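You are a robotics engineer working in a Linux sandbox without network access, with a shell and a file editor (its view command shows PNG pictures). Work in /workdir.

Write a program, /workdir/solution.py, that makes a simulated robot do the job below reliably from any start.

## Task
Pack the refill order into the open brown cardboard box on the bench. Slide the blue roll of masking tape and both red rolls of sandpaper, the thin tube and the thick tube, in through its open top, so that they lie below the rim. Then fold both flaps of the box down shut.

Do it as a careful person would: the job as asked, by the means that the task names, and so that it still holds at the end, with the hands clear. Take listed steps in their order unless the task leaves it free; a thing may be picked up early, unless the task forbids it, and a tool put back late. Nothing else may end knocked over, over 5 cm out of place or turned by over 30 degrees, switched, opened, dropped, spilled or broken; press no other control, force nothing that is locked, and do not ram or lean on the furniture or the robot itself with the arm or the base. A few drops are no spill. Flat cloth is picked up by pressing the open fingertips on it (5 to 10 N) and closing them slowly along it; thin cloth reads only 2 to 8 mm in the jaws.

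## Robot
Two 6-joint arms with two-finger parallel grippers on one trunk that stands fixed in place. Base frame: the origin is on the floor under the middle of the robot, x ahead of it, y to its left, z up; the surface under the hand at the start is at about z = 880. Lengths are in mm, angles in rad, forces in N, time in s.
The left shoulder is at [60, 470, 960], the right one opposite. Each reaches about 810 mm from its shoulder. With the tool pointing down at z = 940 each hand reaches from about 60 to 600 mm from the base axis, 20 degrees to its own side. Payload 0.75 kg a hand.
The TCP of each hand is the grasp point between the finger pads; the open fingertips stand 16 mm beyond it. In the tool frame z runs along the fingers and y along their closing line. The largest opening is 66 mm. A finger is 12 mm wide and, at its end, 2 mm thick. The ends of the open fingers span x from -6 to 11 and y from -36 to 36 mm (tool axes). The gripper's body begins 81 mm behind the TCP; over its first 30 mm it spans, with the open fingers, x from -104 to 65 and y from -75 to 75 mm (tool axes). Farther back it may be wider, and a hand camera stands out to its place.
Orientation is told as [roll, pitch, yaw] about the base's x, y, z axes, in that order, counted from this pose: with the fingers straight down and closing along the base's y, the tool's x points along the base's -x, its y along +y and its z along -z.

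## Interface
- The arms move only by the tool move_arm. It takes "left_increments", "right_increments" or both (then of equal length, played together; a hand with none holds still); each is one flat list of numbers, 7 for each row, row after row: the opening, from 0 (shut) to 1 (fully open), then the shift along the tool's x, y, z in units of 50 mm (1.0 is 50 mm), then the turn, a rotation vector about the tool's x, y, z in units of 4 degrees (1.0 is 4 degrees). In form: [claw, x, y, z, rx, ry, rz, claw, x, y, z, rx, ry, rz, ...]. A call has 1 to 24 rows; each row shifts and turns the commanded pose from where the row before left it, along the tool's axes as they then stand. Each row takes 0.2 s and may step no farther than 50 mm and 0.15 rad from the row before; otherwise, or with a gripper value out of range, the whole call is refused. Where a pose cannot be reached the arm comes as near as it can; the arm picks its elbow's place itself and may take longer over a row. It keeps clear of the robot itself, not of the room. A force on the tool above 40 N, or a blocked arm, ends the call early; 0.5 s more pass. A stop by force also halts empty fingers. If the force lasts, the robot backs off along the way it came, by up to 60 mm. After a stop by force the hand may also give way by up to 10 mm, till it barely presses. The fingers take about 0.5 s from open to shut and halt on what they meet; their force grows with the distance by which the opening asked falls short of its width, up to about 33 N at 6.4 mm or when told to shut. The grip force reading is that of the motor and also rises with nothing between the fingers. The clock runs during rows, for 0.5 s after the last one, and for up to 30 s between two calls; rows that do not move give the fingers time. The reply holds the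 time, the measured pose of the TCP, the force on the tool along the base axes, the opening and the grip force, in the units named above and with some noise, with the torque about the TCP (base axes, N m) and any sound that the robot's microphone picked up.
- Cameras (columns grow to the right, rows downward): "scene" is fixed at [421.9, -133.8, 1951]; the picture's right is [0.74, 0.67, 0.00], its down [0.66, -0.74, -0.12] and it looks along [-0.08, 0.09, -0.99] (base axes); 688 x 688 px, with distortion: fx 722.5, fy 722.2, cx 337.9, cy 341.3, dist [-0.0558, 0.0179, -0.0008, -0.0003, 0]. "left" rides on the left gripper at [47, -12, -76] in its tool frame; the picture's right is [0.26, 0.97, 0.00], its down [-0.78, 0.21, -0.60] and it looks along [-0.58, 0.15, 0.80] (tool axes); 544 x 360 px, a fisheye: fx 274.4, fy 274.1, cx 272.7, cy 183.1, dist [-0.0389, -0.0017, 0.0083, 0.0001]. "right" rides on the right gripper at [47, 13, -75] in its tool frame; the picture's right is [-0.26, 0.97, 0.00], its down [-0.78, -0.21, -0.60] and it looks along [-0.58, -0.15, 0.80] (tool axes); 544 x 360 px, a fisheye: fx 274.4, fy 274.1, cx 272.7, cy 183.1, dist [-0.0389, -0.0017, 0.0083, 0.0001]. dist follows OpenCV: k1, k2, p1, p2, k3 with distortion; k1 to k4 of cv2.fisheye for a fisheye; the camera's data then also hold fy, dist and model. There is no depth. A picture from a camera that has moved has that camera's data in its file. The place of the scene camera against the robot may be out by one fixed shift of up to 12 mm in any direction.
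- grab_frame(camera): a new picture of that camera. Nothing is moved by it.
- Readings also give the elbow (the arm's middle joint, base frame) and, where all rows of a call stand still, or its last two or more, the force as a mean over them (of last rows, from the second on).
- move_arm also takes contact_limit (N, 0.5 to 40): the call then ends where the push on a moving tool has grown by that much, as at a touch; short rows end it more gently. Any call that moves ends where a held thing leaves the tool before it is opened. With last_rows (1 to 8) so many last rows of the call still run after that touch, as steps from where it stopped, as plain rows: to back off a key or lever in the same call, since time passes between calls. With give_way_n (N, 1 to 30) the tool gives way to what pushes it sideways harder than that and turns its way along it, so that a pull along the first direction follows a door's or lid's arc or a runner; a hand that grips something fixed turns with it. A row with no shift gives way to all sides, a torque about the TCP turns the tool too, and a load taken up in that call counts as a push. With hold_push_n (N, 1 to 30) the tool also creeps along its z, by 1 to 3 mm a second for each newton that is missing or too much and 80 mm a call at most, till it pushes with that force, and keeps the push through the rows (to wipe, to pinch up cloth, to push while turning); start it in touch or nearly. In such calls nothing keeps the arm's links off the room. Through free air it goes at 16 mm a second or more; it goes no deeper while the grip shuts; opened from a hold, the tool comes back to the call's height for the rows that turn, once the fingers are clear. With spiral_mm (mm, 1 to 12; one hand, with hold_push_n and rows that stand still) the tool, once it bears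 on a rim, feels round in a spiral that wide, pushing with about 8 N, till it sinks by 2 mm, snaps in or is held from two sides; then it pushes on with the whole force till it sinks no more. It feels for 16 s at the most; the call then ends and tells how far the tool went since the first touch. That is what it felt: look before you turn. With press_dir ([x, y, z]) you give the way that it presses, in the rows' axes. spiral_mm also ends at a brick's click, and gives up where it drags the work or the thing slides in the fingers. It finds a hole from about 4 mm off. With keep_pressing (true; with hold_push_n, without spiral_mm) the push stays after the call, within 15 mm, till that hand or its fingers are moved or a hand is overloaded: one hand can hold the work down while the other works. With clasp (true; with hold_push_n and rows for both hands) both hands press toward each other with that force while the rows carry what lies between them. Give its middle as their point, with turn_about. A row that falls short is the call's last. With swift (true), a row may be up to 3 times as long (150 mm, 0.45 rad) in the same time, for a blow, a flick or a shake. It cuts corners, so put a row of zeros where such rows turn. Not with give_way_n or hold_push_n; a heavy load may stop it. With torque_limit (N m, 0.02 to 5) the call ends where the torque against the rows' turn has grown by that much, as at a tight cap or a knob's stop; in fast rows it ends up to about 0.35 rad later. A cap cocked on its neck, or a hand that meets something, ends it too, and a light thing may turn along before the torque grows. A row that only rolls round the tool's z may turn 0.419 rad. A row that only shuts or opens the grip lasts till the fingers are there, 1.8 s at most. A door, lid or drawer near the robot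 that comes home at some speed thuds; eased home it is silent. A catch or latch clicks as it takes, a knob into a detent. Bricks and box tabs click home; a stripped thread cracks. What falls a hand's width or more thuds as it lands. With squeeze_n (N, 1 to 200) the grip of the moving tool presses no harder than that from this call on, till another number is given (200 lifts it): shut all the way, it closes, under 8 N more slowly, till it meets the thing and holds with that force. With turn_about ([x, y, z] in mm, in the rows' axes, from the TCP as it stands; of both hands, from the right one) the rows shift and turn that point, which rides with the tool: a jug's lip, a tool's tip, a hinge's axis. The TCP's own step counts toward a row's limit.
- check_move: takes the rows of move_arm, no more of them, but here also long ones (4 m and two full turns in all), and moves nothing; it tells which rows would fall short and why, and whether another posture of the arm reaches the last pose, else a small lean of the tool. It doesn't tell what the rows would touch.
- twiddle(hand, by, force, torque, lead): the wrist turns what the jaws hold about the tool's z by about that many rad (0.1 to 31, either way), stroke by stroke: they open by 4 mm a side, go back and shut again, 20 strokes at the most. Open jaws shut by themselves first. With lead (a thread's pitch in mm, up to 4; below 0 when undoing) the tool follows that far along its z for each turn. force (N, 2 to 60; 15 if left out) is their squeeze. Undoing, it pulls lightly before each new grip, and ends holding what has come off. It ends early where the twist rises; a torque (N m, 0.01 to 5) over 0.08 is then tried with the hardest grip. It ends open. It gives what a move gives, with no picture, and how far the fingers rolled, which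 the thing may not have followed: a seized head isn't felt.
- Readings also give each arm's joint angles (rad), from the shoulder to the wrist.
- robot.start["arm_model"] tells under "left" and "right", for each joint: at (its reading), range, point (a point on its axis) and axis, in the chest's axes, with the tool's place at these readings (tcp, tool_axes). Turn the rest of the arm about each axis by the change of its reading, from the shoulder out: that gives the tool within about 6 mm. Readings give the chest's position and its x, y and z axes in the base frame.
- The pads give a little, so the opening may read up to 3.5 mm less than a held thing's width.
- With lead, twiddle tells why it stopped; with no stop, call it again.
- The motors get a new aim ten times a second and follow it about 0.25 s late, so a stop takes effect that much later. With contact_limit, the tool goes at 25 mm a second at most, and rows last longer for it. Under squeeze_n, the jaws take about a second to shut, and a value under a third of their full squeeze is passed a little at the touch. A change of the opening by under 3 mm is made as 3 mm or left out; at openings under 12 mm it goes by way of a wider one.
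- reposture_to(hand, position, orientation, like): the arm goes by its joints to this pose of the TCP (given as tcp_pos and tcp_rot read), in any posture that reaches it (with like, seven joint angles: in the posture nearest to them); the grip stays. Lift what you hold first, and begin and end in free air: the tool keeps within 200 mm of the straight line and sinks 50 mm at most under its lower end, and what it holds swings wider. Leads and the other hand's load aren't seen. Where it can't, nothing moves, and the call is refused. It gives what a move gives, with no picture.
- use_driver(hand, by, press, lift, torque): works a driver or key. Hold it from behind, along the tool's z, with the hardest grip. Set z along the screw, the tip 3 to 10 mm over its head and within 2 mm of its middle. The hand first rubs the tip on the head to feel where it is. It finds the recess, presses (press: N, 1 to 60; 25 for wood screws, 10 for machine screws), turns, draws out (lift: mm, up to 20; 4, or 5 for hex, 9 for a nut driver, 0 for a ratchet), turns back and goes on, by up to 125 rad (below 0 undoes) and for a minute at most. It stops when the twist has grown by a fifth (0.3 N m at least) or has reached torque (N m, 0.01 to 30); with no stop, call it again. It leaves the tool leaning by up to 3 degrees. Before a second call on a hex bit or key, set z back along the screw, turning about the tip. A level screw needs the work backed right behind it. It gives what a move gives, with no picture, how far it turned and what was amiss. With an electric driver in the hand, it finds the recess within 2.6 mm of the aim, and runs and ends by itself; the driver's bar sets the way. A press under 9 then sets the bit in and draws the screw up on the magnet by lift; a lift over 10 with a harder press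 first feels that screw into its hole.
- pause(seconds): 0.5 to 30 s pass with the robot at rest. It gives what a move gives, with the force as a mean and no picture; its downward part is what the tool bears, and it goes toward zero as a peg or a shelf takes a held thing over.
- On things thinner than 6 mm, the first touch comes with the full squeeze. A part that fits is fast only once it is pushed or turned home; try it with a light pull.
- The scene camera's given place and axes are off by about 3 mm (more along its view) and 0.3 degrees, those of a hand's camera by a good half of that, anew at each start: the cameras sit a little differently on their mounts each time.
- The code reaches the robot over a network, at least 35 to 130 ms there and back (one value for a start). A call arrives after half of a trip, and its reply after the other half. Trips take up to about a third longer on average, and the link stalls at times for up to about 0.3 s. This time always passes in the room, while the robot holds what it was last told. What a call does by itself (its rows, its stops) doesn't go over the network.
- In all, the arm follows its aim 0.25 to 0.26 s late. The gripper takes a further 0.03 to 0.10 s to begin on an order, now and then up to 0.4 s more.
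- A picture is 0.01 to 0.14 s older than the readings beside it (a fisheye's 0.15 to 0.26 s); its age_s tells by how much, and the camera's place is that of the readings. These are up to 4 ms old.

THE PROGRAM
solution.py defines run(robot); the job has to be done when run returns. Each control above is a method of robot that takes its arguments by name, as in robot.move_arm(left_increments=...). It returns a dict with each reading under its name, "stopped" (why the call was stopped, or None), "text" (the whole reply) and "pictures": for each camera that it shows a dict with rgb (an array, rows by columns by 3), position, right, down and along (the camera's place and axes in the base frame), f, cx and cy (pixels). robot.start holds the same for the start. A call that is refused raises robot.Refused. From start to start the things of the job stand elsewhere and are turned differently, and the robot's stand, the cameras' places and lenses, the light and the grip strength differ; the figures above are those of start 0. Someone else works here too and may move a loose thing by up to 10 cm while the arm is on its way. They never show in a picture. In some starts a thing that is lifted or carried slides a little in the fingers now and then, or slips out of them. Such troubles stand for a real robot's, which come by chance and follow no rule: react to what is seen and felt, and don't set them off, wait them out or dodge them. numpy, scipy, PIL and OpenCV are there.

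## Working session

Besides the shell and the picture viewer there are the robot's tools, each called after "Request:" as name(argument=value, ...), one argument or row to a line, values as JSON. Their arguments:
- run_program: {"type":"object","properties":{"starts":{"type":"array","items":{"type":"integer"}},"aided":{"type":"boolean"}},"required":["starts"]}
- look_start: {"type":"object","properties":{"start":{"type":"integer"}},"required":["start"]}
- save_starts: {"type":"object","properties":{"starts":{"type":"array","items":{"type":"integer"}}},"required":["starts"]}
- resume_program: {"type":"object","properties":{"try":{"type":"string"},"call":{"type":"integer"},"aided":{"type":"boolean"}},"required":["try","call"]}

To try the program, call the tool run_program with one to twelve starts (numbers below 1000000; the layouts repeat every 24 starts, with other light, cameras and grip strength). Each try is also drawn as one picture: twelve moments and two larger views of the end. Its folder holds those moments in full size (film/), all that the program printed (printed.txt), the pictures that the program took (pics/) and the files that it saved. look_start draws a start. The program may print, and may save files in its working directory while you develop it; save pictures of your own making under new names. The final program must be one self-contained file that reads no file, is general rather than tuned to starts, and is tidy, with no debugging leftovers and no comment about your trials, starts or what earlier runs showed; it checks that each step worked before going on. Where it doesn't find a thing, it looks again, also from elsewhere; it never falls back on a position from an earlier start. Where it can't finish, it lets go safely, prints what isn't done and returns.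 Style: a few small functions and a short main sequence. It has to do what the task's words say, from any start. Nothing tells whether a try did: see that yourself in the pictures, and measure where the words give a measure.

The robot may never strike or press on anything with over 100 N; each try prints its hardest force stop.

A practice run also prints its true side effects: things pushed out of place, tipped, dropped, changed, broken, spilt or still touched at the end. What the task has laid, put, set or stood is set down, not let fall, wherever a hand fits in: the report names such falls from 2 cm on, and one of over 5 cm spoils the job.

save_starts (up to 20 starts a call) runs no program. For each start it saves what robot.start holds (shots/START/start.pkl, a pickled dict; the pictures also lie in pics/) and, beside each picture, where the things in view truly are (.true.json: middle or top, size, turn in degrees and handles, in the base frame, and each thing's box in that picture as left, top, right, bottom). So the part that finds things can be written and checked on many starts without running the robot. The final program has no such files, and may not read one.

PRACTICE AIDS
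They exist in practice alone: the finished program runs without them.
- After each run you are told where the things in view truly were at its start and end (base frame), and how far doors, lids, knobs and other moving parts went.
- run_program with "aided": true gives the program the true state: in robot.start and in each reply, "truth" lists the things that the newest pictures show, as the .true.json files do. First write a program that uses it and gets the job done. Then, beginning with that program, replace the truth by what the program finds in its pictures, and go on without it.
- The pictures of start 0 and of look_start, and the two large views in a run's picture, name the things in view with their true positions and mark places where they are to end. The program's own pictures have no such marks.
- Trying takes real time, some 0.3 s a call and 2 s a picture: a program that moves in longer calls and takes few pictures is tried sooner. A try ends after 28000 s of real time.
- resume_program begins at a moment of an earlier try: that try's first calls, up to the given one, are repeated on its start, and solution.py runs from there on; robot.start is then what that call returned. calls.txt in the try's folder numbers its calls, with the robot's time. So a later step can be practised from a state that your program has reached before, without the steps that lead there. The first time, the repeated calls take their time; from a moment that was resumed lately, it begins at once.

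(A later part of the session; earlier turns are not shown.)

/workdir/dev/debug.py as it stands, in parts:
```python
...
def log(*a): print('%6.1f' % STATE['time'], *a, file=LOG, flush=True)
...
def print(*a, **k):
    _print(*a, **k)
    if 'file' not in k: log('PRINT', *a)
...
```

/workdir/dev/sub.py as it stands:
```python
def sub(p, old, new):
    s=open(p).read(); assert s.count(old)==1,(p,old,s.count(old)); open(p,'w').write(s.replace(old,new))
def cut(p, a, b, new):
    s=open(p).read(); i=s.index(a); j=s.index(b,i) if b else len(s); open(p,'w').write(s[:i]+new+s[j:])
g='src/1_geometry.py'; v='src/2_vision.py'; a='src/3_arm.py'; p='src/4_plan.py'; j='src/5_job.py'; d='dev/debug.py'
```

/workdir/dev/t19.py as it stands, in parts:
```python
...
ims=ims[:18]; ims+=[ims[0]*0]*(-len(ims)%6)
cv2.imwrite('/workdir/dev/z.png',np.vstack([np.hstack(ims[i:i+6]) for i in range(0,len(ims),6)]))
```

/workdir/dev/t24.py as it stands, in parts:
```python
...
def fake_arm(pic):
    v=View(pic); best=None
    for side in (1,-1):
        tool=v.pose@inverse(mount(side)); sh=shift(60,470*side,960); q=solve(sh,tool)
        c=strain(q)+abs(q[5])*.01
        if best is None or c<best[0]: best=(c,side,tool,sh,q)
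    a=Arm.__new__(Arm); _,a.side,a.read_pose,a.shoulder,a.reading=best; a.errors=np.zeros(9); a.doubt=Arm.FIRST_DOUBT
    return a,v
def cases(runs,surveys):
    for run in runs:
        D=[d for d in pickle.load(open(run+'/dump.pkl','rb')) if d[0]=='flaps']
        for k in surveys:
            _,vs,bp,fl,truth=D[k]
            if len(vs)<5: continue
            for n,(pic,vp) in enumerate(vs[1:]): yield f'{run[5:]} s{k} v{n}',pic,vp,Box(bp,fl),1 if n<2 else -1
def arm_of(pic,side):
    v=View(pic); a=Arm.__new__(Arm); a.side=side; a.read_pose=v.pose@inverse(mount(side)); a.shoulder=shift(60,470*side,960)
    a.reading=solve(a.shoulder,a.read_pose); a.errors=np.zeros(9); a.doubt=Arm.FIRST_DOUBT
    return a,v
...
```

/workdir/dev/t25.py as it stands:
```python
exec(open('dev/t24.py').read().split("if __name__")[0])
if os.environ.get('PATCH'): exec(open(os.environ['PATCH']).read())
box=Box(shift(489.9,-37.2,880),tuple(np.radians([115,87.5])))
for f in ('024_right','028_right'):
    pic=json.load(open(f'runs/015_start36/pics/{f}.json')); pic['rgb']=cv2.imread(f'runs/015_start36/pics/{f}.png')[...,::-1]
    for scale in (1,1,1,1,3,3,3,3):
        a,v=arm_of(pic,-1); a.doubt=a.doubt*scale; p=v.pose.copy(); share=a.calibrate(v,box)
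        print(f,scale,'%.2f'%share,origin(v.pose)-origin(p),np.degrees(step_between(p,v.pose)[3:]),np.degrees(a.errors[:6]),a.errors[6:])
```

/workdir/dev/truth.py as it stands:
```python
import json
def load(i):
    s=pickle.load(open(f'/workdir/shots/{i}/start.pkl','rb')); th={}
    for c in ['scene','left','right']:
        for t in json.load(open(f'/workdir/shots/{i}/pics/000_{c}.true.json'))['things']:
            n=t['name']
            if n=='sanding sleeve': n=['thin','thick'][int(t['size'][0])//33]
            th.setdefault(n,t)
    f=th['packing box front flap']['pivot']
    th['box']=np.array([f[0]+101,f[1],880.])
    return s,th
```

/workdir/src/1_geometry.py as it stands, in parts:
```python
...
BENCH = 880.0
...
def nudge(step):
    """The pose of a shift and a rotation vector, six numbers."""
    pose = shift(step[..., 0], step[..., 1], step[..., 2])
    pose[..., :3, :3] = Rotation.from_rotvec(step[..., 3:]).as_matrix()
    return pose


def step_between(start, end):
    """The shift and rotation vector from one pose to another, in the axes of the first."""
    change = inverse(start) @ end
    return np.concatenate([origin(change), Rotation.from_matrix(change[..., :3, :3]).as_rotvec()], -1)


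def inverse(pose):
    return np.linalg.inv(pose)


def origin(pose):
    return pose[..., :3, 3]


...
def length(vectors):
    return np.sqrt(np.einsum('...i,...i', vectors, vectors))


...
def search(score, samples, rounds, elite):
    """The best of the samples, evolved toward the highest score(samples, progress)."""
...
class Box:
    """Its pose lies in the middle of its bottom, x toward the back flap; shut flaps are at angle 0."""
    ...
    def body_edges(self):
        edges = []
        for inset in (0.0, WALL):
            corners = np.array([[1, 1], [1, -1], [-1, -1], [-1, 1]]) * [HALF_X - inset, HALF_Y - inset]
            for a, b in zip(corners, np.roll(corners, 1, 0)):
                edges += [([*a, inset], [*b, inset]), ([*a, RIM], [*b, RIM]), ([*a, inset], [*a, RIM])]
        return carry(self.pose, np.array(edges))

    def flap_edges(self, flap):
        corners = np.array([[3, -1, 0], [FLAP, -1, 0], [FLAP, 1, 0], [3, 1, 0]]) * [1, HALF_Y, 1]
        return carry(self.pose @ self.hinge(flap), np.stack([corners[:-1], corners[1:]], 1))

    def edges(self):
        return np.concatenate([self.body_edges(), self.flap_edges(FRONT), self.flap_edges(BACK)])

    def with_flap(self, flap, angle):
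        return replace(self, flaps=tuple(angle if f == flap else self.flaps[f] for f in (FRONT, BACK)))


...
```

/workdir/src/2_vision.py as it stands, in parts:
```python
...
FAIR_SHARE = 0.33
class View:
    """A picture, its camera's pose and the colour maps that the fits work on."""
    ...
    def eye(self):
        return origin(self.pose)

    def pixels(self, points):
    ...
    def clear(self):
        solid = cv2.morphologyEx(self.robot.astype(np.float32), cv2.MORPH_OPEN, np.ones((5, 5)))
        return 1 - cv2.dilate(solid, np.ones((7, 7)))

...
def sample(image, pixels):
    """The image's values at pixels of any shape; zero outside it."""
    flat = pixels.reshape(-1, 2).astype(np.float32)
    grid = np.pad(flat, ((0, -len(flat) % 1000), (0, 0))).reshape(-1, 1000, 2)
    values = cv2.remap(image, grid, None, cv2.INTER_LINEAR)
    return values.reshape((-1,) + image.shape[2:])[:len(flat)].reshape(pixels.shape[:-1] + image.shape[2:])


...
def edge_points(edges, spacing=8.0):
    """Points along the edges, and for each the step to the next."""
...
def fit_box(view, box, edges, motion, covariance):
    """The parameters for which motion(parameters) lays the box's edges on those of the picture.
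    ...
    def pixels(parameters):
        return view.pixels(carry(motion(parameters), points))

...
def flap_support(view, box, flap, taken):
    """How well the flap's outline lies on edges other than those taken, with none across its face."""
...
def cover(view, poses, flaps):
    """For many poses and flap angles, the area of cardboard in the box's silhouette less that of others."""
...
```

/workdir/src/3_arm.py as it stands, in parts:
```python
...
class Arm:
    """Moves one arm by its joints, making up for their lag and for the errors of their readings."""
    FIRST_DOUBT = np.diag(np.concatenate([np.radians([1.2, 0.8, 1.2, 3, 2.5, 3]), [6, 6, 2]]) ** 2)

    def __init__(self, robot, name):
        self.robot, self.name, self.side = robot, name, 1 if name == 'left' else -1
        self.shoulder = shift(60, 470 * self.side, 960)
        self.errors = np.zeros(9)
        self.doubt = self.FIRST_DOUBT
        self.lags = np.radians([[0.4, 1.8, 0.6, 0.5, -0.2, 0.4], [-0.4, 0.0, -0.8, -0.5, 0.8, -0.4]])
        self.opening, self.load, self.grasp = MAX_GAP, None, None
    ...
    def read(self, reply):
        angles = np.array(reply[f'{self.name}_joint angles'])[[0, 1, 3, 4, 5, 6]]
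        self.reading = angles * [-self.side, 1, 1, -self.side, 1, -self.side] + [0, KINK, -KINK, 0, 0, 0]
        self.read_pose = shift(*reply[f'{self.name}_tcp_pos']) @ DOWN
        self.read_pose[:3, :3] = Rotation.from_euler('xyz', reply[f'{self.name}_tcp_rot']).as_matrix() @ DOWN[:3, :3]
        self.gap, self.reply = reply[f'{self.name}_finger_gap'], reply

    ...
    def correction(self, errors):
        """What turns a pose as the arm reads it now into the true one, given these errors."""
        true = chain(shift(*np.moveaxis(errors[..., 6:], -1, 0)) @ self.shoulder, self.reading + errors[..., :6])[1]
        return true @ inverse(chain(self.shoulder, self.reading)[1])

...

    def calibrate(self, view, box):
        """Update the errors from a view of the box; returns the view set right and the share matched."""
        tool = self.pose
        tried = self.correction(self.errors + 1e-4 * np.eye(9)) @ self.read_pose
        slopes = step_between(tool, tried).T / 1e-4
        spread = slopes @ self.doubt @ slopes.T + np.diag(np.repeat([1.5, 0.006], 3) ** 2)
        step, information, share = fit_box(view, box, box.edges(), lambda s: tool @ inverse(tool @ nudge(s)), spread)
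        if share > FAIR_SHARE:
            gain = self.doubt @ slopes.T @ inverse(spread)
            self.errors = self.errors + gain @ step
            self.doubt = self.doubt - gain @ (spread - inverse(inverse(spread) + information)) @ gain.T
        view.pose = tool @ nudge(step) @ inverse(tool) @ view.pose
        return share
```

```bash
cd /workdir; python - <<'E'
exec(open('dev/sub.py').read())
cut(a,"    def calibrate(",None,'''    def calibrate(self, view, box):
        """Update the errors from a view of the box and set the view right; returns the share of edges matched.

        An empty hand also searches more widely, in case an earlier view has misled it.
        """
        tool = self.pose
        slopes = step_between(tool, self.correction(self.errors + 1e-4 * np.eye(9)) @ self.read_pose).T / 1e-4
        fits = []
        for wide in [False] * 2 + [True] * (0 if self.load else 4):
            doubt = self.doubt + wide * self.FIRST_DOUBT
            spread = slopes @ doubt @ slopes.T + np.diag(np.repeat([1.5, 0.006], 3) ** 2)
            step, information, share = fit_box(view, box, box.edges(), lambda s: tool @ inverse(tool @ nudge(s)), spread)
            fits.append((share - 0.06 * wide, share, doubt, spread, step, information))
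        _, share, doubt, spread, step, information = max(fits, key=lambda fit: fit[0])
        if share > FAIR_SHARE:
            gain = doubt @ slopes.T @ inverse(spread)
            self.errors = self.errors + gain @ step
            self.doubt = doubt - gain @ (spread - inverse(inverse(spread) + information)) @ gain.T
        view.pose = tool @ nudge(step) @ inverse(tool) @ view.pose
        return share
''')
sub(a,"[6, 6, 2]]","[8, 8, 2]]")
E
sed -i 's/a.doubt=Arm.FIRST_DOUBT$/a.doubt=Arm.FIRST_DOUBT; a.load=None/' dev/t24.py
cat > dev/t26.py <<'E'
exec(open('dev/t24.py').read().split("if __name__")[0])
np.set_printoptions(precision=0)
D=[d for d in pickle.load(open('runs/015_start36/dump.pkl','rb')) if d[0]=='flaps']
for k in (2,3):
    _,vs,bp,fl,truth=D[k]; box=Box(bp,fl); views=[]
    for pic,p in vs: v=View(pic); v.pose=p; views.append(v)
    flap=1
    others = edge_points(np.concatenate([box.body_edges()[1::3], box.flap_edges(1 - flap)[1:2]]), 2.0)[0]
    taken = [KDTree(view.pixels(others)) for view in views]
    A=np.arange(82.5,113,2.5); tried=[box.with_flap(flap,a) for a in np.radians(A)]
    c=cover(views[0], box.pose + np.zeros((len(tried), 1, 1)), np.array([b.flaps for b in tried])) / 20
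    print(A); print(c-c[2])
    for view,tree in zip(views,taken): print(np.array([flap_support(view,b,flap,tree) for b in tried]))
E
export OMP_NUM_THREADS=1; SURVEYS=[3,4,5] python dev/t24.py runs/013_start* runs/015_start{43,31,24} > dev/o1.txt & python dev/t26.py; python dev/t25.py | cut -c1-18 | tr '\n' ' '; wait; cat dev/o1.txt
```

```text
[ 82.  85.  88.  90.  92.  95.  98. 100. 102. 105. 108. 110. 112.]
[-50. -26.   0.  26.  49.  76. 101. 114.  88.  60.  30.   2. -24.]
[ -1.  -8.  -8.  -9.  -8.  -6.  -2.  16.  -3. -15. -13.  -1.  -1.]
[-11. -10. -11. -10. -10.  -8.  -2.   1.  -4.  -8. -10. -10. -10.]
[-8. -7. -6. -6. -5. -2.  2.  7.  9.  6.  4.  2. -0.]
[-16. -14. -14. -15. -12.  -5.  -1.  -6. -12. -11. -12. -11.  -8.]
[ 82.  85.  88.  90.  92.  95.  98. 100. 102. 105. 108. 110. 112.]
[-49. -23.   0.  24.  52.  78. 108. 119.  95.  63.  36.   4. -22.]
[ -1.  -8.  -8.  -9.  -8.  -7.  -2.  17.  -2. -15. -13.   0.  -1.]
[-10. -10. -10.  -9.  -8.  -6.  -1.   5.  -0.  -5.  -7.  -8.  -8.]
[-6. -6. -5. -4. -3. -1.  4. 10.  8.  5.  3.  1. -1.]
[-13.  -9.   3.   0. -10.  -8.  -2.   2.  -1.  -6. -12. -15. -14.]
024_right 1 0.61 [ 024_right 1 0.61 [ 024_right 1 0.61 [ 024_right 1 0.61 [ 024_right 3 0.61 [ 024_right 3 0.61 [ 024_right 3 0.61 [ 024_right 3 0.61 [ 028_right 1 0.47 [ 028_right 1 0.47 [ 028_right 1 0.47 [ 028_right 1 0.47 [ 028_right 3 0.47 [ 028_right 3 0.47 [ 028_right 3 0.47 [ 028_right 3 0.47 [ 34
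  of
  108
  1.11s each
  013_start10 s3 v0 share 0.64 off 10 mm 2.1 deg
  013_start10 s4 v2 share 0.36 off 8 mm 1.8 deg
  013_start10 s4 v3 share 0.36 off 13 mm 2.9 deg
  013_start10 s5 v0 share 0.56 off 10 mm 2.4 deg
  013_start10 s5 v2 share 0.47 off 13 mm 3.0 deg
  013_start10 s5 v3 share 0.36 off 30 mm 5.5 deg
  013_start12 s3 v2 share 0.60 off 10 mm 2.2 deg
  013_start12 s5 v0 share 0.56 off 12 mm 1.8 deg
  013_start12 s5 v1 share 0.48 off 9 mm 1.3 deg
  013_start12 s5 v2 share 0.56 off 14 mm 3.3 deg
  013_start12 s5 v3 share 0.50 off 44 mm 9.3 deg
  013_start13 s3 v2 share 0.63 off 13 mm 2.6 deg
```

```bash
cd /workdir; grep flaps runs/015_start36/log.txt | head -4; cat > dev/t27.py <<'E'
exec(open('dev/t24.py').read().split("if __name__")[0])
out=[]; n=0
_fb=fit_box; L=[]
def fit_box(*a):
    r=_fb(*a); L.append((r[2],length(r[0][:3]),np.degrees(length(r[0][3:])))); return r
for name,pic,vp,box,side in cases(sys.argv[1:],[3,4,5]):
    pic=dict(pic,position=origin(vp),right=vp[:3,0],down=vp[:3,1],along=vp[:3,2])
    a,v=arm_of(pic,side); a.doubt=a.doubt*.2; L.clear(); a.calibrate(v,box); n+=1
    nar=max(L[:2]); wide=max(L[2:])
    if wide[0]>nar[0]+.03: print(name,'narrow %.2f %.0f mm %.1f'%nar,'wide %.2f %.0f mm %.1f'%wide)
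print(n)
E
export OMP_NUM_THREADS=1; python dev/t27.py runs/013_start* runs/015_start{43,31,24} > dev/o1.txt & python dev/t27.py runs/014_start* runs/015_start{25,26,38,46}; wait; cat dev/o1.txt
```

```text
  61.2   flaps [115.   87.5] -> [115.   87.5] 4 1.4s
 187.6   flaps [115.   87.5] -> [115.   87.5] 3 1.1s
 326.6   flaps [115.   87.5] -> [115. 100.] 4 1.4s
 434.2   flaps [115. 100.] -> [115. 100.] 4 1.1s
014_start1 s5 v0 narrow 0.47 0 mm 0.1 wide 0.51 22 mm 5.6
014_start22 s5 v0 narrow 0.41 2 mm 0.5 wide 0.44 18 mm 4.7
014_start23 s4 v0 narrow 0.42 1 mm 0.4 wide 0.47 12 mm 3.5
014_start23 s5 v0 narrow 0.51 1 mm 0.3 wide 0.56 13 mm 4.0
014_start23 s5 v1 narrow 0.46 3 mm 1.1 wide 0.49 14 mm 3.6
015_start46 s3 v1 narrow 0.45 5 mm 0.9 wide 0.49 10 mm 1.9
128
013_start10 s5 v0 narrow 0.55 4 mm 1.3 wide 0.59 10 mm 3.3
013_start10 s5 v2 narrow 0.51 0 mm 0.1 wide 0.54 18 mm 4.6
013_start14 s4 v3 narrow 0.47 2 mm 0.4 wide 0.51 10 mm 2.2
013_start16 s5 v0 narrow 0.39 1 mm 0.5 wide 0.43 10 mm 3.2
015_start31 s5 v0 narrow 0.41 3 mm 0.6 wide 0.50 17 mm 4.3
108
```

```bash
cd /workdir; python - <<'E'
exec(open('dev/sub.py').read())
sub(a,"[False] * 2 + [True] * (0 if self.load else 4)","[False] * 4 + [True] * (0 if self.load else 2)")
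sub(a,"share - 0.06 * wide","share - 0.1 * wide")
E
cat > dev/t28.py <<'E'
exec(open('dev/t24.py').read().split("if __name__")[0]); exec(open('dev/truth.py').read())
np.set_printoptions(precision=0)
out=[]; ims=[]
for i in range(80):
    s,t=load(i); v=View(s['pictures']['scene'])
    grid=np.moveaxis(np.mgrid[200:450:4,-400:400:8,BENCH:BENCH+1][...,0],0,-1)
    wood=(sample(v.warm,v.pixels(grid))>0.35)&(sample(v.maps['red'],v.pixels(grid))<0.3)
    prof=wood.mean(1); edge=grid[np.argmax(np.cumsum((prof-.5)[::-1])[::-1]),0,0]
    out.append(edge-t['box'][0])
    if i in (0,5,9,36): print(i,t['box'],prof[::2]*100)
print(np.array(out))
E
python dev/t28.py
```

```text
0 [470.  20. 880.] [ 47.   2.   5.   4.   5.   5.   8.  13.  14.  13.  90.  91.  90.  90.  90.  90.  91.  93. 100. 100. 100.  95.  91.  88.  92.  92.  93.  94.  94.  91.  79.  78.]
5 [520.  20. 880.] [ 8. 25. 11.  5.  2.  4.  3.  5.  2.  3.  5.  7.  7.  9. 35. 70. 37. 37. 43. 67. 82. 84. 73. 59. 48. 56. 63. 74. 90. 88. 70. 69.]
9 [520.  20. 880.] [  2.   2.   2.   9.  15.  20.  21. 100. 100. 100.  84.  82.  96.  97. 100. 100. 100. 100. 100. 100. 100. 100. 100.  98.  92.  90.  88.  91.  92.  93.  94.  94.]
36 [470. -30. 880.] [ 1.  2. 79. 30. 28. 19. 14. 11. 10. 13. 18. 18. 90. 91. 91. 91. 91. 91. 96. 93. 90. 92. 94. 95. 94. 93. 93. 93. 93. 94. 92. 76.]
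[-190. -106. -202. -178. -198. -172. -198. -206. -194. -264. -194. -196. -182. -202. -198. -244. -194. -270. -166. -190. -196. -198. -182. -162. -210. -194. -206. -190. -198. -192. -194. -198. -190.
 -196. -202. -196. -174. -162. -206. -204. -206. -206. -182. -198. -200. -186. -190. -190. -206. -194. -174. -190. -202. -172. -190. -194. -198. -188. -190. -196. -202. -198. -194. -204. -182. -194.
 -186. -198. -188. -190. -186. -194. -190. -198. -186. -182. -206. -196. -194. -190.]
```

```bash
cd /workdir; sed -i 's/    wood=.*/    wood=(sample(v.less_wood(v.yellow),v.pixels(grid))>-0.14)\&(sample(v.maps["red"],v.pixels(grid))<0.3)/; s/if i in (0,5,9,36)/if i in (1,5,9,15,17)/' dev/t28.py; python dev/t28.py; python - <<'E'
import glob,re
lo=[]
for f in sorted(glob.glob('runs/01[2345]_start*/log.txt')):
    for l in open(f):
        m=re.search(r'found (\w+) +(\[.*?\]) axis .*\] (\[.*\]) ',l)
        if m:
            v=[x for x in eval(m[3]) if x is not None]
            if len(v)>1 or max(v)<0.62: lo.append(f'{f[5:-8]} {m[1]} {m[2]} {v}')
print(len(lo)); print('\n'.join(lo[:60]))
E
```

```text
1 [470. 120. 880.] [14. 12.  9.  7.  3.  5.  0.  0. 14. 70. 71. 74. 72. 72. 71. 73. 75. 81. 90. 93. 95. 94. 94. 90. 87. 84. 87. 86. 75. 73. 73. 63.]
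5 [520.  20. 880.] [ 91.  99.  13.  11.  11.  10.  10.  10.  11.  10.   8.   8.   9.  13.  37.  77. 100. 100. 100. 100. 100. 100. 100.  93.  89.  87.  92.  92.  94.  94.  94.  94.]
9 [520.  20. 880.] [  2.   2.   2.   9.  15.  20.  21. 100. 100. 100.  71.  80.  96.  97. 100. 100. 100. 100. 100. 100. 100. 100. 100.  98.  92.  90.  88.  90.  92.  93.  94.  94.]
15 [520.  20. 880.] [ 0.  2.  0.  0.  0.  0.  5.  7. 16. 22. 73. 74. 58. 72. 68. 70. 66. 65. 66. 68. 69. 70. 70. 70. 75. 73. 72. 81. 77. 76. 75. 77.]
17 [470.  70. 880.] [100. 100. 100.  85.  67.  73.  96. 100. 100. 100.  99.  98.  96.  86.  83.  84.  84.  80.  76.  75.  64.  63.  63.  63.  64.  70.  65.  67.  71.  52.  56.  56.]
[-190. -202. -202. -202. -198. -200. -198. -206. -194. -264. -194. -196. -198. -202. -198. -244. -194. -270. -194. -190. -196. -198. -182. -186. -210. -202. -206. -190. -198. -192. -206. -198. -190.
 -196. -202. -196. -174. -186. -206. -204. -206. -206. -190. -198. -200. -186. -190. -190. -206. -194. -198. -190. -202. -196. -190. -194. -198. -188. -190. -196. -202. -198. -194. -204. -182. -194.
 -186. -198. -188. -190. -186. -194. -190. -198. -186. -190. -206. -196. -194. -190.]
17
012_start2 thick [431.4  88.2 900. ] [0.67, 0.49, 0.38, 0.46, 0.36]
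012_start8 thick [436.7  23.6 900. ] [0.52, 0.39, 0.37, 0.45, 0.41]
012_start9 thick [559.6 -32.  900. ] [0.6, 0.51, 0.48, 0.48, 0.43]
013_start13 thick [419.4  -7.3 900. ] [0.57]
013_start17 thick [433.  78. 900.] [0.52, 0.48, 0.41, 0.45, 0.29]
014_start19 thick [440.4 -18.5 900. ] [0.6]
014_start20 thin [555.3  29.5 893. ] [0.63, 0.44, 0.39, 0.46, 0.52]
014_start21 thick [446.   77.9 900. ] [0.69, 0.5, 0.43, 0.5, 0.35]
014_start22 roll [458.6 190.8 892.5] [0.63, 0.5, 0.34, 0.61, 0.35]
015_start26 thick [439.9  24.  900. ] [0.6]
015_start36 thick [274.  -85.9 900. ] [0.5, 0.12, 0.5, 0.45]
015_start36 thick [ 275.9 -417.4  900. ] [0.5, 0.1, 0.49, 0.44]
015_start36 thick [ 276.5 -415.8  900. ] [0.5, 0.14, 0.49, 0.45]
015_start36 thick [ 276.2 -416.   900. ] [0.5, 0.16, 0.47, 0.45]
015_start36 thick [274.4 -80.8 900. ] [0.5, 0.08, 0.49, 0.45]
015_start36 thick [ 276.7 -416.1  900. ] [0.5, 0.15, 0.47, 0.45]
015_start36 thick [273.9 -75.2 900. ] [0.5, 0.07, 0.49, 0.45]
```

```bash
cd /workdir; cat > dev/t29.py <<'E'
exec(open('dev/t24.py').read().split("if __name__")[0]); exec(open('dev/truth.py').read())
ims=[]
for i in map(int,sys.argv[1:]):
    s,t=load(i); v=View(s['pictures']['scene']); im=np.ascontiguousarray(v.picture['rgb'][...,::-1])
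    for x,c in ((270,(0,255,0)),(t['box'][0]-190,(255,0,0))):
        for p in v.pixels(np.array([[x,y,880] for y in range(-600,600,25)])): cv2.circle(im,tuple(int(u) for u in p),2,c,-1)
    cv2.putText(im,str(i),(5,30),0,1,(255,255,255),2); ims.append(cv2.resize(im,(480,480),interpolation=cv2.INTER_AREA))
cv2.imwrite('dev/z.png',np.vstack([np.hstack(ims[i:i+3]) for i in range(0,len(ims),3)]))
E
python dev/t29.py 9 15 17 5 1 36
```

```text
(no output)
```

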